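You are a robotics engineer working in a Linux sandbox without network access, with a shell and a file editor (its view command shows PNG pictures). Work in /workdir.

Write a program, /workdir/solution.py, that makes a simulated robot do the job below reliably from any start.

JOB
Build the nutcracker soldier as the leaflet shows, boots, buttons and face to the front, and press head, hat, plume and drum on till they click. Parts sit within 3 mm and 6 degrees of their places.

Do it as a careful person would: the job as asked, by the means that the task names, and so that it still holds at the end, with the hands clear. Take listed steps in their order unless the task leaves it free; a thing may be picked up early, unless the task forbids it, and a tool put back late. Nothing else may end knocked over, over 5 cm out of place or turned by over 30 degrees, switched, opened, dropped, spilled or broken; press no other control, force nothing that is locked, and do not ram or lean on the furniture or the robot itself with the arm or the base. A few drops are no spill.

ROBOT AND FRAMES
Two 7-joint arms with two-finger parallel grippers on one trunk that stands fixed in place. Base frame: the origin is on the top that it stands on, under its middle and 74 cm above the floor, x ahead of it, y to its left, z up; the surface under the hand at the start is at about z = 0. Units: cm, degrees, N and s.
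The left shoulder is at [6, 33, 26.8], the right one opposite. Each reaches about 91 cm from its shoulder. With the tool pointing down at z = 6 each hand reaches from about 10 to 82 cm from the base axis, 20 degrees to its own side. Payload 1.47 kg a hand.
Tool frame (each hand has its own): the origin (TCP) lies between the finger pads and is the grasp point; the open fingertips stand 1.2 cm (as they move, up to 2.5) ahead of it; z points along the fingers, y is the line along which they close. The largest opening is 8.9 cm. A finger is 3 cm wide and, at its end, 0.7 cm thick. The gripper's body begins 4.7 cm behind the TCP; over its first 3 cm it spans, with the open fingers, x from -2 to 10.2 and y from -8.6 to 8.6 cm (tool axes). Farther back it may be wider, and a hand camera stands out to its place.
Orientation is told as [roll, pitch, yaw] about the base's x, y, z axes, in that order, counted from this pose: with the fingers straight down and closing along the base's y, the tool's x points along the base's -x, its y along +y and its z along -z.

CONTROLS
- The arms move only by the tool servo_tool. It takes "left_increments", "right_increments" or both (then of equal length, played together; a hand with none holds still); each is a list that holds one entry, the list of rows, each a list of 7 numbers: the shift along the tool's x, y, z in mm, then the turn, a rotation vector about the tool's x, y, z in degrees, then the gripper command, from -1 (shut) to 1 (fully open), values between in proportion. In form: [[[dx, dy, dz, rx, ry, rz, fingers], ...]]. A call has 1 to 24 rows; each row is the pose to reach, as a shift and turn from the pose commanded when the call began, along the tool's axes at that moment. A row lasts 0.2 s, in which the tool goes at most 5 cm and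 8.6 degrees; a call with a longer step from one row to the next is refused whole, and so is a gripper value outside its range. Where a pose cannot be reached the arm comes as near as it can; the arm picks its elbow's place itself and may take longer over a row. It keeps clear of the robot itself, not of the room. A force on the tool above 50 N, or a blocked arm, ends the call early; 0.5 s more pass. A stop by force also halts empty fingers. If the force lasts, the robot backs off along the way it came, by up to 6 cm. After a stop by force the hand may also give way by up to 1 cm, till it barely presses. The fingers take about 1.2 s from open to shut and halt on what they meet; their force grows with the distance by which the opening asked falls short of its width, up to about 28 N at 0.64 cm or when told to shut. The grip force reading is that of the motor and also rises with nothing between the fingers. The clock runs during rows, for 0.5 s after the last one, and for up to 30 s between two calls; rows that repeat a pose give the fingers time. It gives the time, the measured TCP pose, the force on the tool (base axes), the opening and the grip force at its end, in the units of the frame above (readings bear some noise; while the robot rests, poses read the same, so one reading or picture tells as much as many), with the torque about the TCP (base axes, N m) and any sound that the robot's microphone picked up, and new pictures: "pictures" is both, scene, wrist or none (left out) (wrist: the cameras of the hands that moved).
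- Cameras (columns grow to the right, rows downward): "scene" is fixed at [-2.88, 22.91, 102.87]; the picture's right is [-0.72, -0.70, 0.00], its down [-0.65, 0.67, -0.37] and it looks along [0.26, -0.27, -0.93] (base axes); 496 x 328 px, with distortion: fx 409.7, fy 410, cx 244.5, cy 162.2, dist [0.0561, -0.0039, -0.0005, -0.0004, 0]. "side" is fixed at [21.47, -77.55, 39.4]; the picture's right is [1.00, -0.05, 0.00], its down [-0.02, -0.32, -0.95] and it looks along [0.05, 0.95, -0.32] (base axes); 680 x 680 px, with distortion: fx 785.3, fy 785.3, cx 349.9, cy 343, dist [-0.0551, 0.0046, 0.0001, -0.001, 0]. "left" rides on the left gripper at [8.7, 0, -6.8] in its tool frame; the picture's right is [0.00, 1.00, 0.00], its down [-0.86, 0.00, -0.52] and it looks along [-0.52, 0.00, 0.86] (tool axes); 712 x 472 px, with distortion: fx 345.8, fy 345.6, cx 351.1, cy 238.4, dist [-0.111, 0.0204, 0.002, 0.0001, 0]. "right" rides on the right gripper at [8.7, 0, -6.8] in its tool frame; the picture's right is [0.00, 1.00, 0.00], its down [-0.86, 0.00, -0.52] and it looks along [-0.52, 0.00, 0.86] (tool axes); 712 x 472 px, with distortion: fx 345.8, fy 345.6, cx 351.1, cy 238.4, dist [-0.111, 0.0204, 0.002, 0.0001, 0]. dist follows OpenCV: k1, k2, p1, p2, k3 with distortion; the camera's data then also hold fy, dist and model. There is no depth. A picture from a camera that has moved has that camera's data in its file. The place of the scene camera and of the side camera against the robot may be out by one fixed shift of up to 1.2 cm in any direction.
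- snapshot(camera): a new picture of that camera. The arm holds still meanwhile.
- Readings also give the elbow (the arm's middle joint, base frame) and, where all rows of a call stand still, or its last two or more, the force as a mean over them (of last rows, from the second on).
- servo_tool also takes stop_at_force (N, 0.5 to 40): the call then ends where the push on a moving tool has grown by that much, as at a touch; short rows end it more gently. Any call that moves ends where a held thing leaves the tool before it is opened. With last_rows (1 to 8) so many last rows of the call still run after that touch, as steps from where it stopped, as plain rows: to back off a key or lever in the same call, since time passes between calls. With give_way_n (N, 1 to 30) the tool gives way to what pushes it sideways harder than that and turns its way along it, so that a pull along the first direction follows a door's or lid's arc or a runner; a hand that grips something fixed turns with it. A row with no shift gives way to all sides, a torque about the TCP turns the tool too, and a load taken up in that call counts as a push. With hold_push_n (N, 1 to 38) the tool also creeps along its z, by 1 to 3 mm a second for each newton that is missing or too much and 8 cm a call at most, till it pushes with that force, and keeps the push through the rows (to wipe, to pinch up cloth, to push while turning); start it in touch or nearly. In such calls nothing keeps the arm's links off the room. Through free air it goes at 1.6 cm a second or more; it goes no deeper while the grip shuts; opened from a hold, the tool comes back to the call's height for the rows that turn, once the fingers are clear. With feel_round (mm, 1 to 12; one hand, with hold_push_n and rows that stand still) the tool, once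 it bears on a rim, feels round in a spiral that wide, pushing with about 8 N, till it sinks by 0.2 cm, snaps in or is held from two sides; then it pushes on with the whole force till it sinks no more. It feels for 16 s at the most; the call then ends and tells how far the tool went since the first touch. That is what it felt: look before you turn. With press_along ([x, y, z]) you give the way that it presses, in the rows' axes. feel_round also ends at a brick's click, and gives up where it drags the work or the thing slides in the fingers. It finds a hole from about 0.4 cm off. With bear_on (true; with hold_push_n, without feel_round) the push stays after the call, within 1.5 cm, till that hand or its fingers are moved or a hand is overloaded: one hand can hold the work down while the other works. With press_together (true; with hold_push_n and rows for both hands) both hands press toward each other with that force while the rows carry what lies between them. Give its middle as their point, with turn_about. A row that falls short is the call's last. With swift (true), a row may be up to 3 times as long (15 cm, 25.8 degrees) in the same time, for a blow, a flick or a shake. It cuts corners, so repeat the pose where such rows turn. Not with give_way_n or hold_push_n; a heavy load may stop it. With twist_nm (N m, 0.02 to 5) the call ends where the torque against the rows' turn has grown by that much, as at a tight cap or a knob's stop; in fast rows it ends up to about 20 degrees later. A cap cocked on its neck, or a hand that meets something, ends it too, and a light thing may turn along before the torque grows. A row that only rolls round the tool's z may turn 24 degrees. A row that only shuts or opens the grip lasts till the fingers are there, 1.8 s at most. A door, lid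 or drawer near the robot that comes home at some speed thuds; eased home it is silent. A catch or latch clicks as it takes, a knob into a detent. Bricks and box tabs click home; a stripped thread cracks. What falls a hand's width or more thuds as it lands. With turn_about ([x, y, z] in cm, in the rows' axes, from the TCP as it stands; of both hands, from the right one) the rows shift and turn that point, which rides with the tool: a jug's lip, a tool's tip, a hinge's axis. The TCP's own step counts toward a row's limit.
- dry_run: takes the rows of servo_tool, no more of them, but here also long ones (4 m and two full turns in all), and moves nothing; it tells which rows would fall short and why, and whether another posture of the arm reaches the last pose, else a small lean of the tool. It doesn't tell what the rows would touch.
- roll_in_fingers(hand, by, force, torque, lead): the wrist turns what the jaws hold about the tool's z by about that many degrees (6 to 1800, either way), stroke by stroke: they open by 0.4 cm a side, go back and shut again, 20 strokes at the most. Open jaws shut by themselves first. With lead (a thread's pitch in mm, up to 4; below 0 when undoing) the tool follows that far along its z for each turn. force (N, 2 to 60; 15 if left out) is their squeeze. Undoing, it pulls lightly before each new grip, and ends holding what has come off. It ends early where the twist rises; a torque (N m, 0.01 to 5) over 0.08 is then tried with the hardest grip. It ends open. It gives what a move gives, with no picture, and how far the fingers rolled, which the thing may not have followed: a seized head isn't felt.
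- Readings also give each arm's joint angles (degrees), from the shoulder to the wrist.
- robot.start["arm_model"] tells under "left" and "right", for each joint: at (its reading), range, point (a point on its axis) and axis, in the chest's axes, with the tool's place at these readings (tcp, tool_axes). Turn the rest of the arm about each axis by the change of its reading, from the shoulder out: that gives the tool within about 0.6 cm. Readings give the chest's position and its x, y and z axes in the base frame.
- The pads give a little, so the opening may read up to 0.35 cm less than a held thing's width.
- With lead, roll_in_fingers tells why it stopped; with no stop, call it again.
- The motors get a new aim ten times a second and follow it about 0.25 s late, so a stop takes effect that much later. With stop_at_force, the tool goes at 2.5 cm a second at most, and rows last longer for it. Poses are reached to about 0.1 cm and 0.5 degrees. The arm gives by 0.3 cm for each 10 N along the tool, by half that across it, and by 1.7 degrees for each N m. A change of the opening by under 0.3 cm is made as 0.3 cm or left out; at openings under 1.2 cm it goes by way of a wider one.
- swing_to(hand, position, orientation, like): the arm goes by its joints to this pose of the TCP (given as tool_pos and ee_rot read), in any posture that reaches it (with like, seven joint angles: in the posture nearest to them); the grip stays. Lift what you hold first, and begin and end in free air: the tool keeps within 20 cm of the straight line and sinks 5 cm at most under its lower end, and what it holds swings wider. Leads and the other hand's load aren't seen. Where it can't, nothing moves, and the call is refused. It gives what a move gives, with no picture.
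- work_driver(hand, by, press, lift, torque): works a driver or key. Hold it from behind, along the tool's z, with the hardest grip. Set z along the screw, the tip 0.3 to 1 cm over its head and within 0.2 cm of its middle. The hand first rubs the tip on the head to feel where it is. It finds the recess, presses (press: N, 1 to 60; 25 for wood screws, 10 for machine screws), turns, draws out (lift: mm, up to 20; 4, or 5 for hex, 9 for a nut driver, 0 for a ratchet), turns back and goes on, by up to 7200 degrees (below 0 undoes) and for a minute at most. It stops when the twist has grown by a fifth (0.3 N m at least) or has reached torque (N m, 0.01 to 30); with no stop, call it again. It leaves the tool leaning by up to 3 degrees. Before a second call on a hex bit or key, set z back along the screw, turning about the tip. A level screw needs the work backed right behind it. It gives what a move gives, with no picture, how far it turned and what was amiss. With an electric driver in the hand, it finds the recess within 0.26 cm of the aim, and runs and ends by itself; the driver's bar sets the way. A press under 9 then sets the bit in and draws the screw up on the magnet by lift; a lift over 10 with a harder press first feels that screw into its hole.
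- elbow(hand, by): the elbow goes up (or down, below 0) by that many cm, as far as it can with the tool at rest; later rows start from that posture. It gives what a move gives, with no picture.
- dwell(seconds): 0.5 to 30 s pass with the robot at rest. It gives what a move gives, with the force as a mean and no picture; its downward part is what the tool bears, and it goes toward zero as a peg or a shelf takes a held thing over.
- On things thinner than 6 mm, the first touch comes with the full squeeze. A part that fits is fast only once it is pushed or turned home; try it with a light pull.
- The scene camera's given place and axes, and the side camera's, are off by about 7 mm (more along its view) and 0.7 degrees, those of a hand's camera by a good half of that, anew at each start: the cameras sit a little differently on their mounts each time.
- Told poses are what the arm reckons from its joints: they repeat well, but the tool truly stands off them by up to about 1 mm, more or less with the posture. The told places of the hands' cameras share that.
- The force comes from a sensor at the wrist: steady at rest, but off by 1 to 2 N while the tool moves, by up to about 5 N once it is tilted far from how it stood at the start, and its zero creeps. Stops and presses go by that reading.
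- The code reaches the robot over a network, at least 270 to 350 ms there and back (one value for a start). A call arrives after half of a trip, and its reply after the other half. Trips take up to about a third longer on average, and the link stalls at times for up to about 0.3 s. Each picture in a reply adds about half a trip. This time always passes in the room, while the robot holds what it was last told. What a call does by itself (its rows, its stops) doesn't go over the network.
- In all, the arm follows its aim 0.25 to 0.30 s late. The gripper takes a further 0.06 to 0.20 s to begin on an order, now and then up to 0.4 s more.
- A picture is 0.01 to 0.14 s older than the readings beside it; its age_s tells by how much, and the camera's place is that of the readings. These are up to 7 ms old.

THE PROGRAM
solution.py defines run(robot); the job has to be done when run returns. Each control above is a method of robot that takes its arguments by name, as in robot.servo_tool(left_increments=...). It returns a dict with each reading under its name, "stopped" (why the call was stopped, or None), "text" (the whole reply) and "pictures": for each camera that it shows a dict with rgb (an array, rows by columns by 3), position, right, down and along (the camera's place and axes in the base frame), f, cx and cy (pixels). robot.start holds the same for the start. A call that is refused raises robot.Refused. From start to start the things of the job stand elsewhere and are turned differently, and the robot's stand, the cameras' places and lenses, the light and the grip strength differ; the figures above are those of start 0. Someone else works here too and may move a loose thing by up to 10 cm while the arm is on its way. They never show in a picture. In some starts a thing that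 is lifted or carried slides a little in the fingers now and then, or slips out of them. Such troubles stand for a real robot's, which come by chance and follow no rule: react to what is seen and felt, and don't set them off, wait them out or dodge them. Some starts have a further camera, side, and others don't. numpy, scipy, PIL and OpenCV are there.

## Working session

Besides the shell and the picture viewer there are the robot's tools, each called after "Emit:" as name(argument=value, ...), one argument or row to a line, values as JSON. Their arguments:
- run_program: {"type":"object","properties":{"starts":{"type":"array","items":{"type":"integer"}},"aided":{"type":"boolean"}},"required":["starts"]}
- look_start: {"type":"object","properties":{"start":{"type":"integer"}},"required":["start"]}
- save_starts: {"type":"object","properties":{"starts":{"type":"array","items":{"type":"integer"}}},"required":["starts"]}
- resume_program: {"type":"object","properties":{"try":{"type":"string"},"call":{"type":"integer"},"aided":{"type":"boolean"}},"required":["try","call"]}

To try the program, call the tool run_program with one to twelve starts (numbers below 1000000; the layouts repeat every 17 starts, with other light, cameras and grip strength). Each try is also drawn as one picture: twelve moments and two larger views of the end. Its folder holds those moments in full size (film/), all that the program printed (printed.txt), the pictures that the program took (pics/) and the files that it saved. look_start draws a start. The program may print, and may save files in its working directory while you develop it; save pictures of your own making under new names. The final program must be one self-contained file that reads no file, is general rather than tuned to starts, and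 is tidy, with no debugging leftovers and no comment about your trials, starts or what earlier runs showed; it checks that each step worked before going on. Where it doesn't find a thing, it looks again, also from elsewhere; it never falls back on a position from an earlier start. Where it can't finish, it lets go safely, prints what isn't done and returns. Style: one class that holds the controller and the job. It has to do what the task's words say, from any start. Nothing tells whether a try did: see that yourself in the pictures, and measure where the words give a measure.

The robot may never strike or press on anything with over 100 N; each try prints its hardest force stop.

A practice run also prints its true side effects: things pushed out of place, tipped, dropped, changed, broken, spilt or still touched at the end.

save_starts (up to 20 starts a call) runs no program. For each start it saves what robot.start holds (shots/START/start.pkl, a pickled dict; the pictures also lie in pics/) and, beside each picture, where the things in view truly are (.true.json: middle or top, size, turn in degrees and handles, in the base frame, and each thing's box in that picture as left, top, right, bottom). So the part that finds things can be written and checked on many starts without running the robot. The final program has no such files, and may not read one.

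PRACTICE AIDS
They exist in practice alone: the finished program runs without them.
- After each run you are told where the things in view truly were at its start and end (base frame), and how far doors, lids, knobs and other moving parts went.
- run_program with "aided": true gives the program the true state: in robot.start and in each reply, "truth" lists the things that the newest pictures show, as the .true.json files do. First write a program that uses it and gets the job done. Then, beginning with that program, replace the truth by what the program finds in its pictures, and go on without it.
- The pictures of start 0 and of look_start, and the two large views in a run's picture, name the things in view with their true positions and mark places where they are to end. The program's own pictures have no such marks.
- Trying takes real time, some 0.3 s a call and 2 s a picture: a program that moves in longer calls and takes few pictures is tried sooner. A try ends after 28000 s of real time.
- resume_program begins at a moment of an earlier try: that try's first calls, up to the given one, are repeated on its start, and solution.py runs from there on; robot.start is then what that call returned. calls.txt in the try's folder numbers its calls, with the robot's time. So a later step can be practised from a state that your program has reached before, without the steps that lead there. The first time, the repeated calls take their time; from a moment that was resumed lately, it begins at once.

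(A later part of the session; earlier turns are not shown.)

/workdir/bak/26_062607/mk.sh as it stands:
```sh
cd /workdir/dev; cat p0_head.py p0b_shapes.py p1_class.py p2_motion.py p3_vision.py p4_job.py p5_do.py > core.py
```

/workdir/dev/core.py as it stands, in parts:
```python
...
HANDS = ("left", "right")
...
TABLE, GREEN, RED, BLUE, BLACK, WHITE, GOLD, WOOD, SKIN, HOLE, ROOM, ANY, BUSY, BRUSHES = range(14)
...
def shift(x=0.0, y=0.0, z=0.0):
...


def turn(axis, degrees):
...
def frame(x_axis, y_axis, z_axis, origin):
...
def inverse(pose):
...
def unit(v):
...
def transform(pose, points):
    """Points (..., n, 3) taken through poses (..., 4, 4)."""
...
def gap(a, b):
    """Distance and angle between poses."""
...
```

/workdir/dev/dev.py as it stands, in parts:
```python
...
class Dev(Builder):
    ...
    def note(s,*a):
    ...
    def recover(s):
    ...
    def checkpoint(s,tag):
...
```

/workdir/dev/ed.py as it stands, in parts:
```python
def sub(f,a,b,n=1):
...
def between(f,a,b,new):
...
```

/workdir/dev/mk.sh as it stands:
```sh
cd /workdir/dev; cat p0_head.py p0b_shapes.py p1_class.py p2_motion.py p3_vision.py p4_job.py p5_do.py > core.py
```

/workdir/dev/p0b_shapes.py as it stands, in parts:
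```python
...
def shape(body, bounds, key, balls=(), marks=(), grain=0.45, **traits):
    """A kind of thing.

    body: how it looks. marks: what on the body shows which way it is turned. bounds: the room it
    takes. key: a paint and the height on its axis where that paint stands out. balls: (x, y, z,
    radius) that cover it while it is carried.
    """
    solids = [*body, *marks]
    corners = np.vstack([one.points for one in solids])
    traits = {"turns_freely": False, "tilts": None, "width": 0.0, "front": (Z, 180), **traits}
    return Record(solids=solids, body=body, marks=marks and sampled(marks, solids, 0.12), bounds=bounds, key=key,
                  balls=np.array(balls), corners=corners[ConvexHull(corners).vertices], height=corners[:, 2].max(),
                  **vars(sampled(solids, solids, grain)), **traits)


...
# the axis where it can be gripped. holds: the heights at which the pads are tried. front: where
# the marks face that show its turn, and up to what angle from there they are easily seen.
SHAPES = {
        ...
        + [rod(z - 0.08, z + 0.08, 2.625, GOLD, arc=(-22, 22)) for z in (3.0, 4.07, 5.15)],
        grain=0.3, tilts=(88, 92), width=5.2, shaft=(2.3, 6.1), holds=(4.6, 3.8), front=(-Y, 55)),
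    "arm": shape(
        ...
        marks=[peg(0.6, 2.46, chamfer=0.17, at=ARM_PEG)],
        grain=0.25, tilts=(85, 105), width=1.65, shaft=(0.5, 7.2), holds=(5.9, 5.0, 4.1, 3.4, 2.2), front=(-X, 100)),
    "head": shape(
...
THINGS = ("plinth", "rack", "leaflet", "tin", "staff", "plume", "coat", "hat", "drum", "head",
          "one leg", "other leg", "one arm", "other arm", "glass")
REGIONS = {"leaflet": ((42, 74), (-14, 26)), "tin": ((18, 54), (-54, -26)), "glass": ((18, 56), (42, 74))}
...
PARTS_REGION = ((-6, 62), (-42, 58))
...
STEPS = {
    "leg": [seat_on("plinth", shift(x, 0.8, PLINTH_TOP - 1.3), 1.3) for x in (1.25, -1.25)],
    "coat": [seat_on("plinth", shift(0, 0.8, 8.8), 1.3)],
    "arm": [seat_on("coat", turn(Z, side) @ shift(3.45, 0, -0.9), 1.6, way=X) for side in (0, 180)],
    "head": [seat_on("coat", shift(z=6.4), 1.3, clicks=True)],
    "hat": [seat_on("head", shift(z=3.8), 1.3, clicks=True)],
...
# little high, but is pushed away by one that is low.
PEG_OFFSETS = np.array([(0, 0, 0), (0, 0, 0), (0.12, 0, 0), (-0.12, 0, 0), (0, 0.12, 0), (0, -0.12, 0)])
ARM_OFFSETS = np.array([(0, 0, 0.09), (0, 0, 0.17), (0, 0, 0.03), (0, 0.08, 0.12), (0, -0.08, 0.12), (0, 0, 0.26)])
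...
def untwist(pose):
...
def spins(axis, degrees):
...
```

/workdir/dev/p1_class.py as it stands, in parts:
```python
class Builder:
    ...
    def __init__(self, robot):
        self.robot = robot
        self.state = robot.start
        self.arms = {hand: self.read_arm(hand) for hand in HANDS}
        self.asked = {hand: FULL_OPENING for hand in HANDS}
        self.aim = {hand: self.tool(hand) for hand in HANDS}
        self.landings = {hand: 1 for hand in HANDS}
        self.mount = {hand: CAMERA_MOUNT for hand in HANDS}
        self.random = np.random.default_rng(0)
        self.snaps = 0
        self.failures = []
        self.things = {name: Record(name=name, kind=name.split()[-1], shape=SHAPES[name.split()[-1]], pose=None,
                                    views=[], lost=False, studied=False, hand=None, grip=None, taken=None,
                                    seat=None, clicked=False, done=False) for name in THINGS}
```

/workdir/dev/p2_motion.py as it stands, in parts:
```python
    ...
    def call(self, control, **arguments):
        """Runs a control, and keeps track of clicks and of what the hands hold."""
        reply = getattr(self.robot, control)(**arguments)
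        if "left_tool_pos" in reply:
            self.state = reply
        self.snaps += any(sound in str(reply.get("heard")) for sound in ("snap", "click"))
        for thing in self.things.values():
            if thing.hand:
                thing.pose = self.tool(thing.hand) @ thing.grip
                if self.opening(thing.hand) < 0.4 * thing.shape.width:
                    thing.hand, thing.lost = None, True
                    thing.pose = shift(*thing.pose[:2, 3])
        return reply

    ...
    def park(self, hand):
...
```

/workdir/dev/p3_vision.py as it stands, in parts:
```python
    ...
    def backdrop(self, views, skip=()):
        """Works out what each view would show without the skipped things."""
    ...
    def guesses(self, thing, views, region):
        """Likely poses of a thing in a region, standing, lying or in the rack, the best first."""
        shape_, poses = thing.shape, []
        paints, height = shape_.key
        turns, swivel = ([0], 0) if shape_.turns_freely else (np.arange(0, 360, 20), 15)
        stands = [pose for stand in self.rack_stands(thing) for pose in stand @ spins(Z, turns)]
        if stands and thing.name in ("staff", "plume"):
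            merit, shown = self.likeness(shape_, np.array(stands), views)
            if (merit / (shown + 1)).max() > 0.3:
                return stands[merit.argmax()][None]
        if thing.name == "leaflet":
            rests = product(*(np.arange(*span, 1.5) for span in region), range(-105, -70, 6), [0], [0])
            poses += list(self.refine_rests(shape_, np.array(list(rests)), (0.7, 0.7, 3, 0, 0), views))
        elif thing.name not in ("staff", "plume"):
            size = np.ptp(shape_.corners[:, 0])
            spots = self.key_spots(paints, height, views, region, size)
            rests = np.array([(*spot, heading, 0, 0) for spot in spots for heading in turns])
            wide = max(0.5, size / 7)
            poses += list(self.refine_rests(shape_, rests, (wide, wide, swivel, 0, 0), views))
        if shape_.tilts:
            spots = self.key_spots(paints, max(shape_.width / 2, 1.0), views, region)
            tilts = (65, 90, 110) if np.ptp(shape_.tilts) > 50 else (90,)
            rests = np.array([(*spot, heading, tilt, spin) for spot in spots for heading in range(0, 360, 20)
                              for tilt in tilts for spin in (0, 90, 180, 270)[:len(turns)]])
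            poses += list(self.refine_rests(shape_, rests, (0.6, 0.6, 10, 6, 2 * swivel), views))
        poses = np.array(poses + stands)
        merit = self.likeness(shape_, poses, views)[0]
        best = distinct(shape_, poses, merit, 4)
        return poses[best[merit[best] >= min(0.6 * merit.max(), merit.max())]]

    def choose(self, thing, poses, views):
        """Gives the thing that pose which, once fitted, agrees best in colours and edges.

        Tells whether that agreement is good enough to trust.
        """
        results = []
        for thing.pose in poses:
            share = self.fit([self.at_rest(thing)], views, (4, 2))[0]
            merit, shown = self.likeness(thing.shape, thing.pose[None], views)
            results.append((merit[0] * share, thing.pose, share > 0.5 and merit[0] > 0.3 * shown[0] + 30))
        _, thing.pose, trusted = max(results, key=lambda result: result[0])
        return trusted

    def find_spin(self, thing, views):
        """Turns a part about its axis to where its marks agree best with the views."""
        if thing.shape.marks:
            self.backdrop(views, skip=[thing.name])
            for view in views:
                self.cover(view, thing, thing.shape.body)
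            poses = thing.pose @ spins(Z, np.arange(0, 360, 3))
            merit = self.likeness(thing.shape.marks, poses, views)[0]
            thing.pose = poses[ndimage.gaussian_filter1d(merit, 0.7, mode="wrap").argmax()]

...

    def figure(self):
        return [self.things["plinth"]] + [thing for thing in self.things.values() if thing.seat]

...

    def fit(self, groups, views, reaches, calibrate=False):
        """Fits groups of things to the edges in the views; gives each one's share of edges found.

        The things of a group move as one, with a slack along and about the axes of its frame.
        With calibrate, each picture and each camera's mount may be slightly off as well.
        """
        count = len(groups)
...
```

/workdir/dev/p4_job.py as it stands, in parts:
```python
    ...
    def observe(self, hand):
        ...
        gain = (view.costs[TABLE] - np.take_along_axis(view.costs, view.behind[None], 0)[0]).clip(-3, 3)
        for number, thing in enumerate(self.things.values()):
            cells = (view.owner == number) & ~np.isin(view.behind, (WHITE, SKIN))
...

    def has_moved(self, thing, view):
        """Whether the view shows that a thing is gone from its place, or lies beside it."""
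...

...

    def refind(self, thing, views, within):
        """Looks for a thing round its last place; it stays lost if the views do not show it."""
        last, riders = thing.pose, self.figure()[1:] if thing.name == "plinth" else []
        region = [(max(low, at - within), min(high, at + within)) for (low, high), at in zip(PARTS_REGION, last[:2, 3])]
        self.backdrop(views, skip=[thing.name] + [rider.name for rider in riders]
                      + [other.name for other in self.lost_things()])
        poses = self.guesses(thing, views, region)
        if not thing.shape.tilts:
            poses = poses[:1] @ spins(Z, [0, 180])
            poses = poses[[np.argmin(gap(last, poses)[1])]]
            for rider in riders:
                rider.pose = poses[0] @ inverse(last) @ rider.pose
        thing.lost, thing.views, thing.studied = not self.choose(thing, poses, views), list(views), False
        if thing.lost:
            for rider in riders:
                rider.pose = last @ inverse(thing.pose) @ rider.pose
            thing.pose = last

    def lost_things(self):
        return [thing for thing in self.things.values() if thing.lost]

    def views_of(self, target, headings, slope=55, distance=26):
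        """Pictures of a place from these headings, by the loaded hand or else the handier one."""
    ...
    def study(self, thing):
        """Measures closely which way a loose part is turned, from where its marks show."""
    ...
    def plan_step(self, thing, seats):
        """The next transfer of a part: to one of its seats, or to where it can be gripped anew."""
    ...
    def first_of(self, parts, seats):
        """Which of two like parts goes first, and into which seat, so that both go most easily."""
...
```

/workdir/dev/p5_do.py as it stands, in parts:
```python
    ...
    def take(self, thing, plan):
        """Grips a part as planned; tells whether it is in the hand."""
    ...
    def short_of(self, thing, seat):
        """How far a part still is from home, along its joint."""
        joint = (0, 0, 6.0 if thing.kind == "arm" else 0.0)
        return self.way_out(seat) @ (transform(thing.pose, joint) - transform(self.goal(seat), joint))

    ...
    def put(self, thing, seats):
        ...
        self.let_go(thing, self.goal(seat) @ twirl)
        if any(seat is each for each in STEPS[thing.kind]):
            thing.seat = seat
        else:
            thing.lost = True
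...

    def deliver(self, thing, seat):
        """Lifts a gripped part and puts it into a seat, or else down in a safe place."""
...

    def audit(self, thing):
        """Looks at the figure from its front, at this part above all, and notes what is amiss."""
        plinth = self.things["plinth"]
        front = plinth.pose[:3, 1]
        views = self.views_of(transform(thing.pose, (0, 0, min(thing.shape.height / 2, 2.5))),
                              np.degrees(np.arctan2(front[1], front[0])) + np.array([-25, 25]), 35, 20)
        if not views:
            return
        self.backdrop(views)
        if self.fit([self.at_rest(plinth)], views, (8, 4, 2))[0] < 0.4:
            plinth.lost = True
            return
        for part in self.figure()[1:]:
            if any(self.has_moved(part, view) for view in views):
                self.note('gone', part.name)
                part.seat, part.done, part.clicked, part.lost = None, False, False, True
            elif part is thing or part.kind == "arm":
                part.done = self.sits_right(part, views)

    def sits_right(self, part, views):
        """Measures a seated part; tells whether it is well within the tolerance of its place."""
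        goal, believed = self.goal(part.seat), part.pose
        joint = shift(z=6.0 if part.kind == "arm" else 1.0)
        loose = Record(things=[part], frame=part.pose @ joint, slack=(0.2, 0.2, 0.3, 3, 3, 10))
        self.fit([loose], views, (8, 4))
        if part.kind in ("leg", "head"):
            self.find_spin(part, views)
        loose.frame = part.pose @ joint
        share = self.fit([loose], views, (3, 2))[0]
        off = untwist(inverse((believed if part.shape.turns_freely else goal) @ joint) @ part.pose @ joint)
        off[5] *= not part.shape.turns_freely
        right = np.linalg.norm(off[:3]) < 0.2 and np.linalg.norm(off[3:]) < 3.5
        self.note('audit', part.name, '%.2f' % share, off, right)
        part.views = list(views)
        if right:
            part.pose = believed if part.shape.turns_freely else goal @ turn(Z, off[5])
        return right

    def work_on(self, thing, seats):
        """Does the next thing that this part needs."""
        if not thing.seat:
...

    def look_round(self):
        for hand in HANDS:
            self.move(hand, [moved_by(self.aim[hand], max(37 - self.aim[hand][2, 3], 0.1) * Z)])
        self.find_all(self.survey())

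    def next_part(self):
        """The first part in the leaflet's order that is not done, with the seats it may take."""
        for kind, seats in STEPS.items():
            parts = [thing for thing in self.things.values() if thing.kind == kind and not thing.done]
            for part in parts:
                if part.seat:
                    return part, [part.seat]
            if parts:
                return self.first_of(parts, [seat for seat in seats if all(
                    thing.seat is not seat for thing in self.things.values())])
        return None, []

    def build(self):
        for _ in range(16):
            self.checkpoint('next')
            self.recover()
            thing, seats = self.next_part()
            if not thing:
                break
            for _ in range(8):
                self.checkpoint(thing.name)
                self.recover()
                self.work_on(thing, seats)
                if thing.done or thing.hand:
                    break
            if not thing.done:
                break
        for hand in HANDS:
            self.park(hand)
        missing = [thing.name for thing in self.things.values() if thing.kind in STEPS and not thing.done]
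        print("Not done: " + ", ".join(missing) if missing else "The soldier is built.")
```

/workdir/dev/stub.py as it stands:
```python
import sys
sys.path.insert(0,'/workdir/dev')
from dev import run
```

```bash
cd /workdir/dev; cp stub.py ../solution.py; sh bak.sh; cat ed.py; sed -n 52,60p p0b_shapes.py; cat > e1.py <<'E'
from ed import *
f='p0b_shapes.py'
sub(f,'''traits = {"turns_freely": False, "tilts": None, "width": 0.0, "front": (Z, 180), **traits}''',
'''traits = {"turns_freely": False, "tilts": None, "width": 0.0, "front": (Z, 180), "joint": 1.0,
              "play": (0.04, 0.04, 0.3, 1.0, 1.0, 10.0), **traits}''')
sub(f,'''# the marks face that show its turn, and up to what angle from there they are easily seen.''',
'''# the marks face that show its turn, and up to what angle from there they are easily seen. joint
# and play: the height of its joint, and how far it can be off there along and about its axes.''')
sub(f,'''holds=(4.6, 3.8), front=(-Y, 55)),''','''holds=(4.6, 3.8), front=(-Y, 55),
        play=(0.1, 0.1, 0.3, 0.7, 0.7, 4.0)),''')
sub(f,'''holds=(5.9, 5.0, 4.1, 3.4, 2.2), front=(-X, 100)),''','''holds=(5.9, 5.0, 4.1, 3.4, 2.2), front=(-X, 100),
        joint=6.0, play=(0.3, 0.03, 0.04, 5.0, 1.0, 0.5)),''')
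sub(f,'''PEG_OFFSETS = np.array([(0, 0, 0), (0, 0, 0), (0.12, 0, 0), (-0.12, 0, 0), (0, 0.12, 0), (0, -0.12, 0)])''',
'''PEG_OFFSETS = np.array([(0, 0, 0)] + [turn(Z, angle)[:3, 0] * radius for radius, first in ((0.1, 30), (0.18, 0))
                                      for angle in first + np.array([0, 120, 240, 60, 180, 300])])''')
f='p1_class.py'
sub(f,'''seat=None, clicked=False, done=False)''','''seat=None, clicked=False, fault=0.0, corrections=0)''')
f='p3_vision.py'
between(f,'    def figure(self):','    def fit(self','''    def stack(self, thing):
        """A thing and all that is seated on it, each base before what it bears."""
        return [thing] + [rider for other in self.things.values() if other.seat and other.seat.base == thing.name
                          for rider in self.stack(other)]

    def shift_stack(self, thing, pose):
        step = pose @ inverse(thing.pose)
        for rider in self.stack(thing):
            rider.pose = step @ rider.pose

    def at_rest(self, thing):
        """A thing that rests, and how far it may be off: seated, standing, set in a hole or lying."""
        middle, axis = transform(thing.pose, (0, 0, thing.shape.height / 2)), thing.pose[:3, 2]
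        if thing.seat:
            pivot, slack = thing.pose @ shift(z=thing.shape.joint), thing.shape.play
        elif abs(axis[2]) > 0.999 and (not thing.shape.tilts or transform(thing.pose, thing.shape.corners)[:, 2].min() < 0.1):
            pivot, slack = shift(*middle), (1, 1, 0.004, 0.03, 0.03, 15)
        elif abs(axis[2]) > 0.97:
            pivot, slack = thing.pose @ shift(z=1.2), (0.2, 0.2, 0.06, 1.5, 1.5, 15)
        else:
            level = unit(np.cross(Z, axis))
            pivot, slack = frame(level, np.cross(axis, level), axis, middle), (0.5, 0.12, 0.5, 2.5, 5, 15)
        return Record(things=self.stack(thing), frame=pivot, slack=slack)

''')
sub(f,'''            thing.pose = poses[ndimage.gaussian_filter1d(merit, 0.7, mode="wrap").argmax()]''',
'''            thing.pose = poses[ndimage.gaussian_filter1d(merit, 0.7, mode="wrap").argmax()]''')
sub(f,'''        for thing.pose in poses:
            share = self.fit([self.at_rest(thing)], views, (4, 2))[0]''','''        for pose in poses:
            self.shift_stack(thing, pose)
            share = self.fit([self.at_rest(thing)], views, (4, 2))[0]''')
sub(f,'''        _, thing.pose, trusted = max(results, key=lambda result: result[0])
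''','''        _, pose, trusted = max(results, key=lambda result: result[0])
        self.shift_stack(thing, pose)
''')
sub(f,'''        poses = np.array(poses + stands)
''','''        poses = np.array(poses + stands + [pose for seat in self.free_seats(thing)
                                           for pose in self.goal(seat) @ spins(Z, turns)])
''')
sub(f,'''    def stack(self, thing):''','''    def free_seats(self, thing):
        """The seats for this kind of part that are empty and whose base is in place."""
        return [seat for seat in STEPS.get(thing.kind, [])
                if (seat.base == "plinth" or self.things[seat.base].seat)
                and all(other.seat is not seat for other in self.things.values())]

    def stack(self, thing):''')
f='p4_job.py'
between(f,'''        for number, thing in enumerate(self.things.values()):''','''    def has_moved''','''        shown = [(view.owner == number) & ~np.isin(view.behind, (WHITE, SKIN)) for number in range(len(THINGS))]
        for thing, cells in zip(self.things.values(), shown):
            if not (thing.hand or thing.seat or thing.name in REGIONS) and cells.sum() > 250:
                thing.lost |= gain[cells].mean(dtype=float) < -0.5 and self.has_moved(thing, view)
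        return view

''')
between(f,'    def refind(','    def lost_things','''    def refind(self, thing, views, within):
        """Looks for a thing round its last place; it stays lost if the views do not show it."""
        last = thing.pose
        region = [(max(low, at - within), min(high, at + within)) for (low, high), at in zip(PARTS_REGION, last[:2, 3])]
        self.backdrop(views, skip=[other.name for other in self.stack(thing) + self.lost_things()])
        poses = self.guesses(thing, views, region)
        if not thing.shape.tilts:
            poses = poses[:1] @ spins(Z, [0, 180])
            poses = poses[[np.argmin(gap(last, poses)[1])]]
        thing.lost, thing.views, thing.studied = not self.choose(thing, poses, views), list(views), False
        if thing.lost:
            self.shift_stack(thing, last)
            return
        for seat in self.free_seats(thing):
            if np.linalg.norm(self.goal(seat)[:3, 3] - thing.pose[:3, 3]) < 0.8 and thing.pose[2, 2] > 0.97:
                thing.seat, thing.fault = seat, 1.0

''')
f='p5_do.py'
sub(f,'''        joint = (0, 0, 6.0 if thing.kind == "arm" else 0.0)
''','''        joint = (0, 0, thing.shape.joint)
''')
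between(f,'    def audit(','    def look_round','''    def audit(self, thing):
        """Looks at the figure from its front and measures a part, or for the plinth all parts."""
        plinth = self.things["plinth"]
        whole, front = thing is plinth, np.degrees(np.arctan2(*plinth.pose[1::-1, 1]))
        target = transform(thing.pose, (0, 0, 10.0 if whole else min(thing.shape.height / 2, 2.5)))
        views = self.views_of(target, front + np.array([-25, 25]), 35, 27 if whole else 20)
        if not views:
            return
        self.backdrop(views)
        plinth.lost = self.fit([self.at_rest(plinth)], views, (8, 4, 2))[0] < 0.4
        for part in [] if plinth.lost else self.stack(plinth)[1:]:
            if part.seat and (whole or part in (thing, self.things.get(thing.seat and thing.seat.base))):
                self.measure(part, views)

    def measure(self, part, views):
        """Finds what share of its tolerance a seated part is off its place, or that it is gone."""
        goal, believed, joint = self.goal(part.seat), part.pose, shift(z=part.shape.joint)
        self.fit([self.at_rest(part)], views, (8, 4))
        if part.kind in ("leg", "head") and len(self.stack(part)) == 1:
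            self.find_spin(part, views)
        share = self.fit([self.at_rest(part)], views, (3, 2))[0]
        if share < 0.45 and any(self.has_moved(part, view) for view in views):
            self.note('gone', part.name, share)
            for rider in self.stack(part):
                rider.seat, rider.clicked, rider.lost = None, False, True
            return
        off = untwist(inverse((believed if part.shape.turns_freely else goal) @ joint) @ part.pose @ joint)
        off[5] *= not part.shape.turns_freely
        part.fault, part.views = max(np.linalg.norm(off[:3]) / 0.3, np.linalg.norm(off[3:]) / 6), list(views)
        self.note('audit', part.name, '%.2f' % share, off, '%.2f' % part.fault)
        if part.fault < 0.7:
            self.shift_stack(part, believed if part.shape.turns_freely else goal @ turn(Z, off[5]))

    def needs_work(self, part):
        """Whether a part is not in its seat, or is worth another correction. Legs are set
        more closely while they can still be reached."""
        if not part.seat:
            return True
        covered = len(self.stack(part)) > 1 or (part.kind == "leg" and self.things["coat"].seat)
        limit = 0.9 if covered else 0.45 if part.kind == "leg" else 0.7
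        return part.corrections < 3 and (part.fault > limit or (part.seat.clicks and not part.clicked))

    def work_on(self, thing, seats):
        """Does the next thing that this part needs."""
        if not thing.seat:
            if not thing.studied:
                self.study(thing)
            plan = None if thing.lost else self.plan_step(thing, seats)
            self.note('plan', plan and (plan.hand, plan.seat.base, round(plan.cost, 1), untwist(plan.grasp)))
            if plan and self.take(thing, plan):
                self.deliver(thing, plan.seat)
        else:
            thing.corrections += 1
            (self.press_with_fingertips if thing.seat.clicks and not thing.clicked else self.straighten)(thing)
        if thing.seat:
            self.audit(thing)

''')
between(f,'    def next_part(','        for hand in HANDS:\n            self.park(hand)\n        missing','''    def next_part(self):
        """The first part in the leaflet's order that needs work, with the seats it may take."""
        for kind in STEPS:
            parts = [thing for thing in self.things.values() if thing.kind == kind and self.needs_work(thing)]
            for part in parts:
                if part.seat:
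                    return part, [part.seat]
            if parts:
                return self.first_of(parts, self.free_seats(parts[0]))
        return None, []

    def build(self):
        checked = False
        for _ in range(24):
            self.checkpoint('next')
            self.recover()
            thing, seats = self.next_part()
            if not thing and checked:
                break
            checked = not thing
            if checked:
                self.audit(self.things["plinth"])
                continue
            for _ in range(8):
                self.checkpoint(thing.name)
                self.work_on(thing, seats)
                self.recover()
                if thing.hand or not self.needs_work(thing):
                    break
            if not thing.seat:
                break
''')
sub(f,'''thing.kind in STEPS and not thing.done]''','''thing.kind in STEPS and (not thing.seat or thing.fault > 1 or thing.clicked != thing.seat.clicks)]''')
sub(f,'''        if any(seat is each for each in STEPS[thing.kind]):
            thing.seat = seat
''','''        if any(seat is each for each in STEPS[thing.kind]):
            thing.seat, thing.fault, thing.corrections = seat, 0.0, 0
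''')
E
python e1.py; grep -n "figure()\|\.done" p*.py dev.py; sed -i 's/part in (thing, self.things.get(thing.seat and thing.seat.base)))/part is thing or (thing.seat and part.name == thing.seat.base))/' p5_do.py; sh mk.sh; python -c "import core"
```

```text
def sub(f,a,b,n=1):
    s=open(f).read(); assert a in s,(f,a); open(f,'w').write(s.replace(a,b,n))
def between(f,a,b,new):
    s=open(f).read(); i=s.index(a); j=s.index(b,i) if b else len(s); open(f,'w').write(s[:i]+new+s[j:])
        bare = (distance_to(whole, points + 0.03 * one.normals[face]) > 0.028) & (one.paint != ANY)
        surface.append(np.column_stack([points, one.normals[face], np.full(len(face), one.paint)])[bare])
    surface = np.vstack(surface)
    return Record(grain=grain, points=surface[:, :3], normals=surface[:, 3:6], paints=surface[:, 6].astype(int),
                  exposed=exposed(whole, surface[:, :3] + 0.08 * surface[:, 3:6]))


def shape(body, bounds, key, balls=(), marks=(), grain=0.45, **traits):
    """A kind of thing.
```

```bash
cd /workdir/dev; python - <<'E'
from ed import *
sub('p2_motion.py','thing.hand, thing.lost = None, True','thing.hand, thing.seat, thing.lost = None, None, True')
E
sh mk.sh
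```

```text
(no output)
```

Emit:
run_program(
  starts=[0,1,2,3,4,6,7,8,9,10,11,13],
  aided=true,
)

```text
start 0: the program did not end by itself; ended at 41 s after 13 calls; force stops 0; side effects: none; picture: runs/012_start0/film.png
truly, at the start (base frame, cm): nutcracker plinth middle [27.9, 0.7, 1.6], turned -99.0 degrees; booted leg middle [27.8, 38.4, 1.1], turned 180.0 degrees; booted leg middle [21.4, 11.7, 4.8], turned -87.0 degrees; soldier coat middle [13.2, -0.2, 3.9], turned -19.0 degrees; soldier arm middle [4.2, 7.6, 3.7], turned 60.0 degrees; soldier arm middle [20.4, 35.2, 0.7], turned -81.0 degrees; gilt staff middle [28.7, 19.1, 8.3], turned -90.0 degrees; soldier head middle [18.4, -24.3, 2.6], turned -114.0 degrees; soldier hat middle [13.3, -13.8, 1.9], turned -120.0 degrees; hat plume middle [28.5, 25.0, 3.2], turned -90.0 degrees; toy drum middle [35.1, -27.6, 1.4], turned -72.0 degrees; nutcracker leaflet middle [50.3, 3.5, 13.3], turned -91.0 degrees; art brush middle [29.0, 48.2, 12.6], turned -72.0 degrees; art brush middle [30.0, 48.8, 12.6], turned -40.0 degrees; art brush middle [30.5, 50.5, 12.6], turned 8.0 degrees; drying rack middle [21.5, 22.0, 1.2], turned -90.0 degrees
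truly, at the end (base frame, cm): nutcracker plinth middle [27.9, 0.7, 1.6], turned -99.0 degrees; booted leg middle [27.8, 38.4, 1.1], turned 180.0 degrees; booted leg middle [21.4, 11.7, 4.8], turned -87.0 degrees; soldier coat middle [13.2, -0.2, 3.9], turned -19.0 degrees; soldier arm middle [4.2, 7.6, 3.7], turned 60.0 degrees; soldier arm middle [20.4, 35.2, 0.7], turned -81.0 degrees; gilt staff middle [28.7, 19.1, 8.3], turned -90.0 degrees; soldier head middle [18.4, -24.3, 2.6], turned -114.0 degrees; soldier hat middle [13.3, -13.8, 1.9], turned -120.0 degrees; hat plume middle [28.5, 25.0, 3.2], turned -90.0 degrees; toy drum middle [35.1, -27.6, 1.4], turned -72.0 degrees; wood stain tin middle [26.5, -49.0, 5.9], turned -105.0 degrees

start 1: the program ran to its end; ended at 1306 s after 449 calls; force stops 0; side effects: nc arm1 is still touched; picture: runs/012_start1/film.png
truly, at the start (base frame, cm): nutcracker plinth middle [38.7, -1.9, 1.6], turned -80.0 degrees; booted leg middle [46.2, 21.0, 1.1], turned 170.0 degrees; booted leg middle [18.6, 22.6, 4.8], turned -32.0 degrees; soldier coat middle [13.8, 5.1, 3.9], turned -91.0 degrees; soldier arm middle [21.7, 6.0, 3.7], turned 104.0 degrees; soldier arm middle [29.1, 38.7, 3.7], turned 48.0 degrees; gilt staff middle [42.2, 25.1, 8.3], turned -88.0 degrees; soldier head middle [25.3, -11.0, 1.9], turned -147.0 degrees; soldier hat middle [40.5, -14.4, 1.9], turned -161.0 degrees; hat plume middle [41.8, 30.9, 3.2], turned -88.0 degrees; toy drum middle [29.6, -22.5, 1.4], turned -117.0 degrees; nutcracker leaflet middle [57.6, 7.2, 13.3], turned -89.0 degrees; drying rack middle [34.9, 27.7, 1.2], turned -88.0 degrees; wood stain tin middle [36.5, -44.0, 5.9], turned -105.0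 degrees; art brush middle [39.0, 53.2, 12.6], turned -72.0 degrees; art brush middle [40.0, 53.8, 12.6], turned -40.0 degrees
truly, at the end (base frame, cm): nutcracker plinth middle [39.5, -3.8, 1.6], turned -84.0 degrees; booted leg middle [27.8, -13.5, 1.0], turned -170.0 degrees; booted leg middle [39.9, -5.1, 5.3], turned -75.0 degrees; soldier coat middle [29.5, -1.4, 2.6], turned -98.0 degrees; soldier arm middle [8.8, 2.9, 0.7], turned 139.0 degrees; soldier arm middle [37.6, -41.7, 66.6], turned -12.0 degrees; gilt staff middle [42.2, 25.1, 8.3], turned -88.0 degrees; soldier head middle [22.1, -10.5, 2.0], turned -163.0 degrees; soldier hat middle [40.5, -14.4, 1.9], turned -161.0 degrees; hat plume middle [41.8, 31.0, 3.2], turned -88.0 degrees; toy drum middle [29.6, -22.5, 1.4], turned -117.0 degrees
Not done: staff, plume, coat, hat, drum, head, one leg, other leg, one arm, other arm
clock 1306 real 1256

start 2: the program did not end by itself; ended at 42 s after 13 calls; force stops 0; side effects: none; picture: runs/012_start2/film.png
truly, at the start (base frame, cm): nutcracker plinth middle [29.4, 5.1, 1.6], turned -149.0 degrees; booted leg middle [26.0, 45.7, 1.1], turned -149.0 degrees; booted leg middle [41.8, 41.3, 4.8], turned 42.0 degrees; soldier coat middle [23.9, -10.2, 3.9], turned -62.0 degrees; soldier arm middle [31.9, 18.0, 3.7], turned 148.0 degrees; soldier arm middle [37.7, 17.7, 3.7], turned 126.0 degrees; gilt staff middle [36.4, 28.6, 8.3], turned -82.0 degrees; soldier head middle [19.0, -18.7, 1.9], turned 132.0 degrees; soldier hat middle [34.8, -7.4, 1.9], turned -107.0 degrees; hat plume middle [35.4, 34.4, 3.2], turned -82.0 degrees; toy drum middle [39.5, -19.7, 1.4], turned -129.0 degrees; art brush middle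 [39.0, 58.2, 12.6], turned -72.0 degrees; art brush middle [40.0, 58.8, 12.6], turned -40.0 degrees; nutcracker leaflet middle [59.4, -0.8, 13.3], turned -87.0 degrees; art brush middle [40.5, 60.5, 12.6], turned 8.0 degrees; drying rack middle [28.9, 30.5, 1.2], turned -82.0 degrees
truly, at the end (base frame, cm): nutcracker plinth middle [29.4, 5.1, 1.6], turned -149.0 degrees; booted leg middle [26.0, 45.7, 1.1], turned -149.0 degrees; booted leg middle [41.8, 41.3, 4.8], turned 42.0 degrees; soldier coat middle [23.9, -10.2, 3.9], turned -62.0 degrees; soldier arm middle [31.9, 18.0, 3.7], turned 148.0 degrees; soldier arm middle [37.7, 17.7, 3.7], turned 126.0 degrees; gilt staff middle [36.4, 28.6, 8.3], turned -82.0 degrees; soldier head middle [19.0, -18.7, 1.9], turned 132.0 degrees; soldier hat middle [34.8, -7.4, 1.9], turned -107.0 degrees; hat plume middle [35.4, 34.4, 3.2], turned -82.0 degrees; toy drum middle [39.5, -19.7, 1.4], turned -129.0 degrees; wood stain tin middle [36.5, -39.0, 5.9], turned -105.0 degrees; ball of twine middle [35.5, -60.0, 3.5], turned -90.0 degrees

start 3: the program did not end by itself; ended at 45 s after 14 calls; force stops 0; side effects: none; picture: runs/012_start3/film.png
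truly, at the start (base frame, cm): nutcracker plinth middle [34.3, 11.5, 1.6], turned 119.0 degrees; booted leg middle [45.9, 28.8, 1.1], turned -124.0 degrees; booted leg middle [29.0, 27.7, 4.8], turned 74.0 degrees; soldier coat middle [19.9, -18.1, 3.9], turned -44.0 degrees; soldier arm middle [46.7, 51.1, 3.7], turned 119.0 degrees; soldier arm middle [48.4, 45.0, 3.7], turned -19.0 degrees; gilt staff middle [41.8, 35.6, 8.3], turned -91.0 degrees; soldier head middle [25.2, -5.8, 1.9], turned 70.0 degrees; soldier hat middle [42.6, -3.8, 1.9], turned 138.0 degrees; hat plume middle [41.8, 41.5, 3.2], turned -91.0 degrees; toy drum middle [35.9, -16.7, 1.4], turned 6.0 degrees; art brush middle [44.0, 63.2, 12.6], turned -72.0 degrees; art brush middle [45.0, 63.8, 12.6], turned -40.0 degrees; art brush middle [45.5, 65.5, 12.6], turned 8.0 degrees; art brush middle [44.8, 66.5, 12.5], turned 5.0 degrees; nutcracker leaflet middle [64.1, 15.8, 13.3], turned -90.0 degrees
truly, at the end (base frame, cm): nutcracker plinth middle [34.3, 11.5, 1.6], turned 119.0 degrees; booted leg middle [45.9, 28.8, 1.1], turned -124.0 degrees; booted leg middle [29.0, 27.7, 4.8], turned 74.0 degrees; soldier coat middle [19.9, -18.1, 3.9], turned -44.0 degrees; soldier arm middle [46.7, 51.1, 3.7], turned 119.0 degrees; soldier arm middle [48.4, 45.0, 3.7], turned -19.0 degrees; gilt staff middle [41.8, 35.6, 8.3], turned -91.0 degrees; soldier head middle [25.2, -5.8, 1.9], turned 70.0 degrees; soldier hat middle [42.6, -3.8, 1.9], turned 138.0 degrees; hat plume middle [41.8, 41.5, 3.2], turned -91.0 degrees; toy drum middle [35.9, -16.7, 1.4], turned 6.0 degrees; wood stain tin middle [41.5, -34.0, 5.9], turned -105.0 degrees; ball of twine middle [40.5, -55.0, 3.5], turned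 -90.0 degrees

start 4: the program did not end by itself; ended at 40 s after 13 calls; force stops 0; side effects: none; picture: runs/012_start4/film.png
truly, at the start (base frame, cm): nutcracker plinth middle [31.6, -3.6, 1.6], turned -79.0 degrees; booted leg middle [26.4, 11.3, 1.0], turned 36.0 degrees; booted leg middle [18.1, -10.6, 4.8], turned -72.0 degrees; soldier coat middle [5.6, -10.5, 3.9], turned 127.0 degrees; soldier arm middle [20.3, 35.3, 3.7], turned 57.0 degrees; soldier arm middle [11.2, 20.7, 3.7], turned -139.0 degrees; gilt staff middle [34.3, 21.2, 8.3], turned -85.0 degrees; soldier head middle [13.4, -21.9, 2.6], turned -58.0 degrees; soldier hat middle [29.8, -16.7, 1.9], turned -145.0 degrees; hat plume middle [33.7, 27.1, 3.2], turned -85.0 degrees; toy drum middle [26.1, -31.9, 1.4], turned -174.0 degrees; nutcracker leaflet middle [52.3, -3.5, 13.3], turned -98.0 degrees; drying rack middle [27.0, 23.5, 1.2], turned -85.0 degrees; art brush middle [34.0, 48.2, 12.6], turned -72.0 degrees; art brush middle [35.0, 48.8, 12.6], turned -40.0 degrees; art brush middle [35.5, 50.5, 12.6], turned 8.0 degrees
truly, at the end (base frame, cm): nutcracker plinth middle [31.6, -3.6, 1.6], turned -79.0 degrees; booted leg middle [26.4, 11.3, 1.0], turned 36.0 degrees; booted leg middle [18.1, -10.6, 4.8], turned -72.0 degrees; soldier coat middle [5.6, -10.5, 3.9], turned 127.0 degrees; soldier arm middle [20.3, 35.3, 3.7], turned 57.0 degrees; soldier arm middle [11.2, 20.7, 3.7], turned -139.0 degrees; gilt staff middle [34.3, 21.2, 8.3], turned -85.0 degrees; soldier head middle [13.4, -21.9, 2.6], turned -58.0 degrees; soldier hat middle [29.8, -16.7, 1.9], turned -145.0 degrees; hat plume middle [33.7, 27.1, 3.2], turned -85.0 degrees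; toy drum middle [26.1, -31.9, 1.4], turned -174.0 degrees; wood stain tin middle [31.5, -49.0, 5.9], turned -105.0 degrees

start 6: the program did not end by itself; ended at 47 s after 14 calls; force stops 0; side effects: none; picture: runs/012_start6/film.png
truly, at the start (base frame, cm): nutcracker plinth middle [21.9, 6.6, 1.6], turned -43.0 degrees; booted leg middle [3.0, 10.1, 1.1], turned -59.0 degrees; booted leg middle [9.1, 22.6, 4.8], turned 51.0 degrees; soldier coat middle [-1.7, -13.6, 3.9], turned 137.0 degrees; soldier arm middle [39.3, 26.9, 3.7], turned -100.0 degrees; soldier arm middle [14.1, -10.5, 3.7], turned 150.0 degrees; gilt staff middle [30.7, 22.8, 8.3], turned -92.0 degrees; soldier head middle [16.8, -27.1, 1.9], turned -103.0 degrees; soldier hat middle [27.1, -7.2, 1.9], turned 5.0 degrees; hat plume middle [30.8, 28.7, 3.2], turned -92.0 degrees; toy drum middle [25.8, -22.4, 1.4], turned -103.0 degrees; art brush middle [30.0, 48.8, 12.6], turned -40.0 degrees; art brush middle [29.0, 48.2, 12.6], turned -72.0 degrees; art brush middle [30.5, 50.5, 12.6], turned 8.0 degrees; nutcracker leaflet middle [50.2, -0.8, 13.3], turned -89.0 degrees; art brush middle [29.8, 51.5, 12.5], turned 5.0 degrees
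truly, at the end (base frame, cm): nutcracker plinth middle [21.9, 6.6, 1.6], turned -43.0 degrees; booted leg middle [3.0, 10.1, 1.1], turned -59.0 degrees; booted leg middle [9.1, 22.6, 4.8], turned 51.0 degrees; soldier coat middle [-1.7, -13.6, 3.9], turned 137.0 degrees; soldier arm middle [39.3, 26.9, 3.7], turned -100.0 degrees; soldier arm middle [14.1, -10.5, 3.7], turned 150.0 degrees; gilt staff middle [30.7, 22.8, 8.3], turned -92.0 degrees; soldier head middle [16.8, -27.1, 1.9], turned -103.0 degrees; soldier hat middle [27.1, -7.2, 1.9], turned 5.0 degrees; hat plume middle [30.8, 28.7, 3.2], turned -92.0 degrees; toy drum middle [25.8, -22.4, 1.4], turned -103.0 degrees; wood stain tin middle [26.5, -49.0, 5.9], turned -105.0 degrees

start 7: the program ran to its end; ended at 1097 s after 398 calls; force stops 0; side effects: none; picture: runs/012_start7/film.png
truly, at the start (base frame, cm): nutcracker plinth middle [32.6, -1.9, 1.6], turned -59.0 degrees; booted leg middle [53.6, 24.4, 1.5], turned -86.0 degrees; booted leg middle [41.9, 12.5, 4.8], turned 40.0 degrees; soldier coat middle [11.5, -20.6, 3.9], turned 179.0 degrees; soldier arm middle [22.7, 13.2, 3.7], turned -65.0 degrees; soldier arm middle [19.9, 4.5, 3.7], turned -151.0 degrees; gilt staff middle [42.2, 24.7, 8.3], turned -81.0 degrees; soldier head middle [20.8, -21.1, 1.9], turned 167.0 degrees; soldier hat middle [42.6, -15.8, 1.9], turned -72.0 degrees; hat plume middle [41.1, 30.5, 3.2], turned -81.0 degrees; toy drum middle [34.4, -21.1, 1.4], turned 66.0 degrees; nutcracker leaflet middle [58.8, -4.6, 13.3], turned -91.0 degrees; drying rack middle [34.7, 26.4, 1.2], turned -81.0 degrees; art brush middle [39.0, 48.2, 12.6], turned -72.0 degrees; art brush middle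 [40.0, 48.8, 12.6], turned -40.0 degrees; art brush middle [40.5, 50.5, 12.6], turned 8.0 degrees
truly, at the end (base frame, cm): nutcracker plinth middle [32.7, -1.9, 1.6], turned -59.0 degrees; booted leg middle [33.5, -2.8, 5.3], turned -62.0 degrees; booted leg middle [32.2, -0.7, 5.3], turned -60.0 degrees; soldier coat middle [33.3, -1.5, 12.7], turned -59.0 degrees; soldier arm middle [34.7, -3.8, 11.6], turned -60.0 degrees; soldier arm middle [31.9, 0.9, 11.6], turned 123.0 degrees; gilt staff middle [28.6, 2.0, 8.2], turned 94.0 degrees; soldier head middle [33.1, -1.6, 17.8], turned -62.0 degrees; soldier hat middle [33.3, -1.5, 20.9], turned -151.0 degrees; hat plume middle [33.3, -1.5, 23.6], turned 161.0 degrees; toy drum middle [32.5, -7.0, 3.2], turned 103.0 degrees
Not done: other arm
clock 1097 real 1075

start 8: the program did not end by itself; ended at 41 s after 13 calls; force stops 0; side effects: none; picture: runs/012_start8/film.png
truly, at the start (base frame, cm): nutcracker plinth middle [34.9, 0.6, 1.6], turned -21.0 degrees; booted leg middle [16.6, 32.3, 1.0], turned -41.0 degrees; booted leg middle [23.5, 11.1, 1.4], turned 141.0 degrees; soldier coat middle [9.9, -16.9, 3.9], turned 149.0 degrees; soldier arm middle [44.2, 12.5, 3.7], turned -151.0 degrees; soldier arm middle [14.4, 2.8, 3.7], turned 0.0 degrees; gilt staff middle [38.7, 19.1, 8.3], turned -90.0 degrees; soldier head middle [26.8, -24.4, 1.9], turned -138.0 degrees; soldier hat middle [32.8, -12.6, 1.9], turned -58.0 degrees; hat plume middle [38.5, 25.0, 3.2], turned -90.0 degrees; toy drum middle [44.0, -22.0, 1.4], turned -97.0 degrees; drying rack middle [31.5, 22.0, 1.2], turned -90.0 degrees; nutcracker leaflet middle [60.7, -1.0, 13.3], turned -90.0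 degrees; art brush middle [40.0, 48.8, 12.6], turned -40.0 degrees; art brush middle [40.5, 50.5, 12.6], turned 8.0 degrees; art brush middle [39.8, 51.5, 12.5], turned 5.0 degrees
truly, at the end (base frame, cm): nutcracker plinth middle [34.9, 0.6, 1.6], turned -21.0 degrees; booted leg middle [16.6, 32.3, 1.0], turned -41.0 degrees; booted leg middle [23.5, 11.1, 1.4], turned 141.0 degrees; soldier coat middle [9.9, -16.9, 3.9], turned 149.0 degrees; soldier arm middle [44.2, 12.5, 3.7], turned -151.0 degrees; soldier arm middle [14.4, 2.8, 3.7], turned 0.0 degrees; gilt staff middle [38.7, 19.1, 8.3], turned -90.0 degrees; soldier head middle [26.8, -24.4, 1.9], turned -138.0 degrees; soldier hat middle [32.8, -12.6, 1.9], turned -58.0 degrees; hat plume middle [38.5, 25.0, 3.2], turned -90.0 degrees; toy drum middle [44.0, -22.0, 1.4], turned -97.0 degrees; wood stain tin middle [36.5, -49.0, 5.9], turned -105.0 degrees

start 9: the program ran to its end; ended at 1450 s after 469 calls; force stops 0; side effects: nc arm0 is still touched; picture: runs/012_start9/film.png
truly, at the start (base frame, cm): nutcracker plinth middle [37.0, 6.9, 1.6], turned 22.0 degrees; booted leg middle [45.8, 37.7, 1.1], turned 26.0 degrees; booted leg middle [43.7, 35.9, 4.8], turned -116.0 degrees; soldier coat middle [16.5, 0.2, 3.9], turned -53.0 degrees; soldier arm middle [20.3, 21.2, 3.7], turned 20.0 degrees; soldier arm middle [33.3, 18.8, 3.7], turned -90.0 degrees; gilt staff middle [36.0, 28.8, 8.3], turned -87.0 degrees; soldier head middle [19.0, -15.4, 1.9], turned -175.0 degrees; soldier hat middle [42.7, -8.6, 1.9], turned -5.0 degrees; hat plume middle [35.5, 34.7, 3.2], turned -87.0 degrees; toy drum middle [43.9, -14.9, 1.4], turned -93.0 degrees; nutcracker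 leaflet middle [60.1, 8.9, 13.3], turned -91.0 degrees; drying rack middle [28.6, 31.3, 1.2], turned -87.0 degrees; art brush middle [39.0, 58.2, 12.6], turned -72.0 degrees; art brush middle [40.0, 58.8, 12.6], turned -40.0 degrees; wood stain tin middle [36.5, -39.0, 5.9], turned -105.0 degrees
truly, at the end (base frame, cm): nutcracker plinth middle [37.5, 7.3, 1.6], turned 22.0 degrees; booted leg middle [36.2, 7.1, 5.3], turned 27.0 degrees; booted leg middle [38.5, 8.0, 5.3], turned 20.0 degrees; soldier coat middle [37.2, 8.0, 12.7], turned 24.0 degrees; soldier arm middle [23.3, -58.5, 60.1], turned -89.0 degrees; soldier arm middle [33.3, 18.8, 3.7], turned -90.0 degrees; gilt staff middle [35.9, 29.5, 8.3], turned -86.0 degrees; soldier head middle [19.0, -15.4, 1.9], turned -175.0 degrees; soldier hat middle [42.7, -8.6, 1.9], turned -5.0 degrees; hat plume middle [35.4, 35.2, 3.2], turned -86.0 degrees; toy drum middle [43.9, -14.9, 1.4], turned -93.0 degrees
Not done: staff, plume, hat, drum, head, one arm, other arm
clock 1449 real 1304

start 10: the program did not end by itself; ended at 46 s after 14 calls; force stops 0; side effects: none; picture: runs/012_start10/film.png
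truly, at the start (base frame, cm): nutcracker plinth middle [27.0, 8.0, 1.6], turned -110.0 degrees; booted leg middle [36.8, 47.7, 1.1], turned 154.0 degrees; booted leg middle [25.6, 24.3, 4.8], turned -32.0 degrees; soldier coat middle [14.5, 1.6, 3.9], turned -159.0 degrees; soldier arm middle [5.6, 22.0, 3.7], turned -87.0 degrees; soldier arm middle [7.8, 15.2, 3.7], turned -139.0 degrees; gilt staff middle [31.5, 29.5, 8.3], turned -86.0 degrees; soldier head middle [7.6, -17.7, 1.9], turned -180.0 degrees; soldier hat middle [30.9, -8.4, 1.9], turned -109.0 degrees; hat plume middle [30.9, 35.3, 3.2], turned -86.0 degrees; toy drum middle [31.3, -19.8, 1.4], turned -73.0 degrees; art brush middle [29.8, 61.5, 12.5], turned 5.0 degrees; art brush middle [30.5, 60.5, 12.6], turned 8.0 degrees; art brush middle [30.0, 58.8, 12.6], turned -40.0 degrees; art brush middle [29.0, 58.2, 12.6], turned -72.0 degrees; nutcracker leaflet middle [50.0, 10.2, 13.3], turned -92.0 degrees
truly, at the end (base frame, cm): nutcracker plinth middle [27.0, 8.0, 1.6], turned -110.0 degrees; booted leg middle [36.8, 47.7, 1.1], turned 154.0 degrees; booted leg middle [25.6, 24.3, 4.8], turned -32.0 degrees; soldier coat middle [14.5, 1.6, 3.9], turned -159.0 degrees; soldier arm middle [5.6, 22.0, 3.7], turned -87.0 degrees; soldier arm middle [7.8, 15.2, 3.7], turned -139.0 degrees; gilt staff middle [31.5, 29.5, 8.3], turned -86.0 degrees; soldier head middle [7.6, -17.7, 1.9], turned -180.0 degrees; soldier hat middle [30.9, -8.4, 1.9], turned -109.0 degrees; hat plume middle [30.9, 35.3, 3.2], turned -86.0 degrees; toy drum middle [31.3, -19.8, 1.4], turned -73.0 degrees; wood stain tin middle [26.5, -39.0, 5.9], turned -105.0 degrees; ball of twine middle [25.5, -60.0, 3.5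], turned -90.0 degrees

start 11: the program did not end by itself; ended at 335 s after 126 calls; force stops 0; side effects: none; picture: runs/012_start11/film.png
truly, at the start (base frame, cm): nutcracker plinth middle [37.8, 7.6, 1.6], turned 8.0 degrees; booted leg middle [20.6, 44.2, 1.0], turned -176.0 degrees; booted leg middle [19.1, 21.4, 1.1], turned -167.0 degrees; soldier coat middle [41.3, 21.6, 3.9], turned 24.0 degrees; soldier arm middle [25.1, 50.5, 3.7], turned -143.0 degrees; soldier arm middle [14.3, 24.8, 3.7], turned -147.0 degrees; gilt staff middle [39.9, 30.2, 8.3], turned -90.0 degrees; soldier head middle [24.1, -18.0, 1.9], turned 114.0 degrees; soldier hat middle [26.0, -5.2, 1.9], turned 45.0 degrees; hat plume middle [39.7, 36.1, 3.2], turned -90.0 degrees; toy drum middle [34.3, -16.7, 1.4], turned -162.0 degrees; art brush middle [39.8, 61.5, 12.5], turned 5.0 degrees; art brush middle [39.0, 58.2, 12.6], turned -72.0 degrees; art brush middle [40.5, 60.5, 12.6], turned 8.0 degrees; art brush middle [40.0, 58.8, 12.6], turned -40.0 degrees; nutcracker leaflet middle [58.4, -1.9, 13.3], turned -93.0 degrees
truly, at the end (base frame, cm): nutcracker plinth middle [37.8, 7.8, 1.6], turned 9.0 degrees; booted leg middle [20.6, 44.2, 1.0], turned -176.0 degrees; booted leg middle [39.0, 8.3, 5.3], turned 9.0 degrees; soldier coat middle [41.3, 21.6, 3.9], turned 24.0 degrees; soldier arm middle [25.1, 50.5, 3.7], turned -143.0 degrees; soldier arm middle [14.3, 24.8, 3.7], turned -147.0 degrees; gilt staff middle [39.9, 30.1, 8.3], turned -90.0 degrees; soldier head middle [24.1, -18.0, 1.9], turned 114.0 degrees; soldier hat middle [26.0, -5.2, 1.9], turned 45.0 degrees; hat plume middle [39.7, 36.0, 3.2], turned -90.0 degrees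; toy drum middle [34.3, -16.7, 1.4], turned -162.0 degrees; drying rack middle [32.7, 33.0, 1.2], turned -90.0 degrees; art brush middle [39.0, 58.2, 12.6], turned -72.0 degrees; art brush middle [40.0, 58.8, 12.6], turned -40.0 degrees; tall glass middle [38.3, 60.1, 7.5], turned -90.0 degrees; art brush middle [40.5, 60.5, 12.6], turned 8.0 degrees

start 13: the program ran to its end; ended at 861 s after 316 calls; force stops 0; side effects: none; picture: runs/012_start13/film.png
truly, at the start (base frame, cm): nutcracker plinth middle [18.6, 8.8, 1.6], turned 1.0 degrees; booted leg middle [32.1, 42.8, 3.3], turned 31.0 degrees; booted leg middle [37.4, 25.4, 4.8], turned 71.0 degrees; soldier coat middle [42.5, -21.6, 3.9], turned -164.0 degrees; soldier arm middle [43.4, 38.2, 3.7], turned -71.0 degrees; soldier arm middle [22.7, 20.8, 3.7], turned -75.0 degrees; gilt staff middle [33.7, 34.1, 8.3], turned -90.0 degrees; soldier head middle [22.4, -17.0, 1.9], turned 100.0 degrees; soldier hat middle [18.3, -4.4, 1.9], turned -90.0 degrees; hat plume middle [33.5, 39.9, 3.2], turned -91.0 degrees; toy drum middle [18.0, -11.5, 1.4], turned -57.0 degrees; art brush middle [34.0, 63.2, 12.6], turned -72.0 degrees; art brush middle [35.0, 63.8, 12.6], turned -40.0 degrees; art brush middle [35.5, 65.5, 12.6], turned 8.0 degrees; art brush middle [34.8, 66.5, 12.5], turned 5.0 degrees; nutcracker leaflet middle [51.6, 6.3, 13.3], turned -92.0 degrees
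truly, at the end (base frame, cm): nutcracker plinth middle [18.6, 8.8, 1.6], turned 1.0 degrees; booted leg middle [19.9, 9.1, 5.3], turned 1.0 degrees; booted leg middle [17.4, 9.1, 5.3], turned 3.0 degrees; soldier coat middle [18.6, 9.6, 12.7], turned 1.0 degrees; soldier arm middle [21.3, 9.7, 11.6], turned 4.0 degrees; soldier arm middle [15.9, 9.5, 11.6], turned -179.0 degrees; gilt staff middle [13.1, 7.9, 8.2], turned 179.0 degrees; soldier head middle [18.6, 9.3, 17.8], turned 1.0 degrees; soldier hat middle [18.6, 9.6, 20.9], turned -37.0 degrees; hat plume middle [18.6, 9.6, 23.6], turned 165.0 degrees; toy drum middle [23.0, 6.1, 3.2], turned -62.0 degrees
The soldier is built.
clock 861 real 901
```

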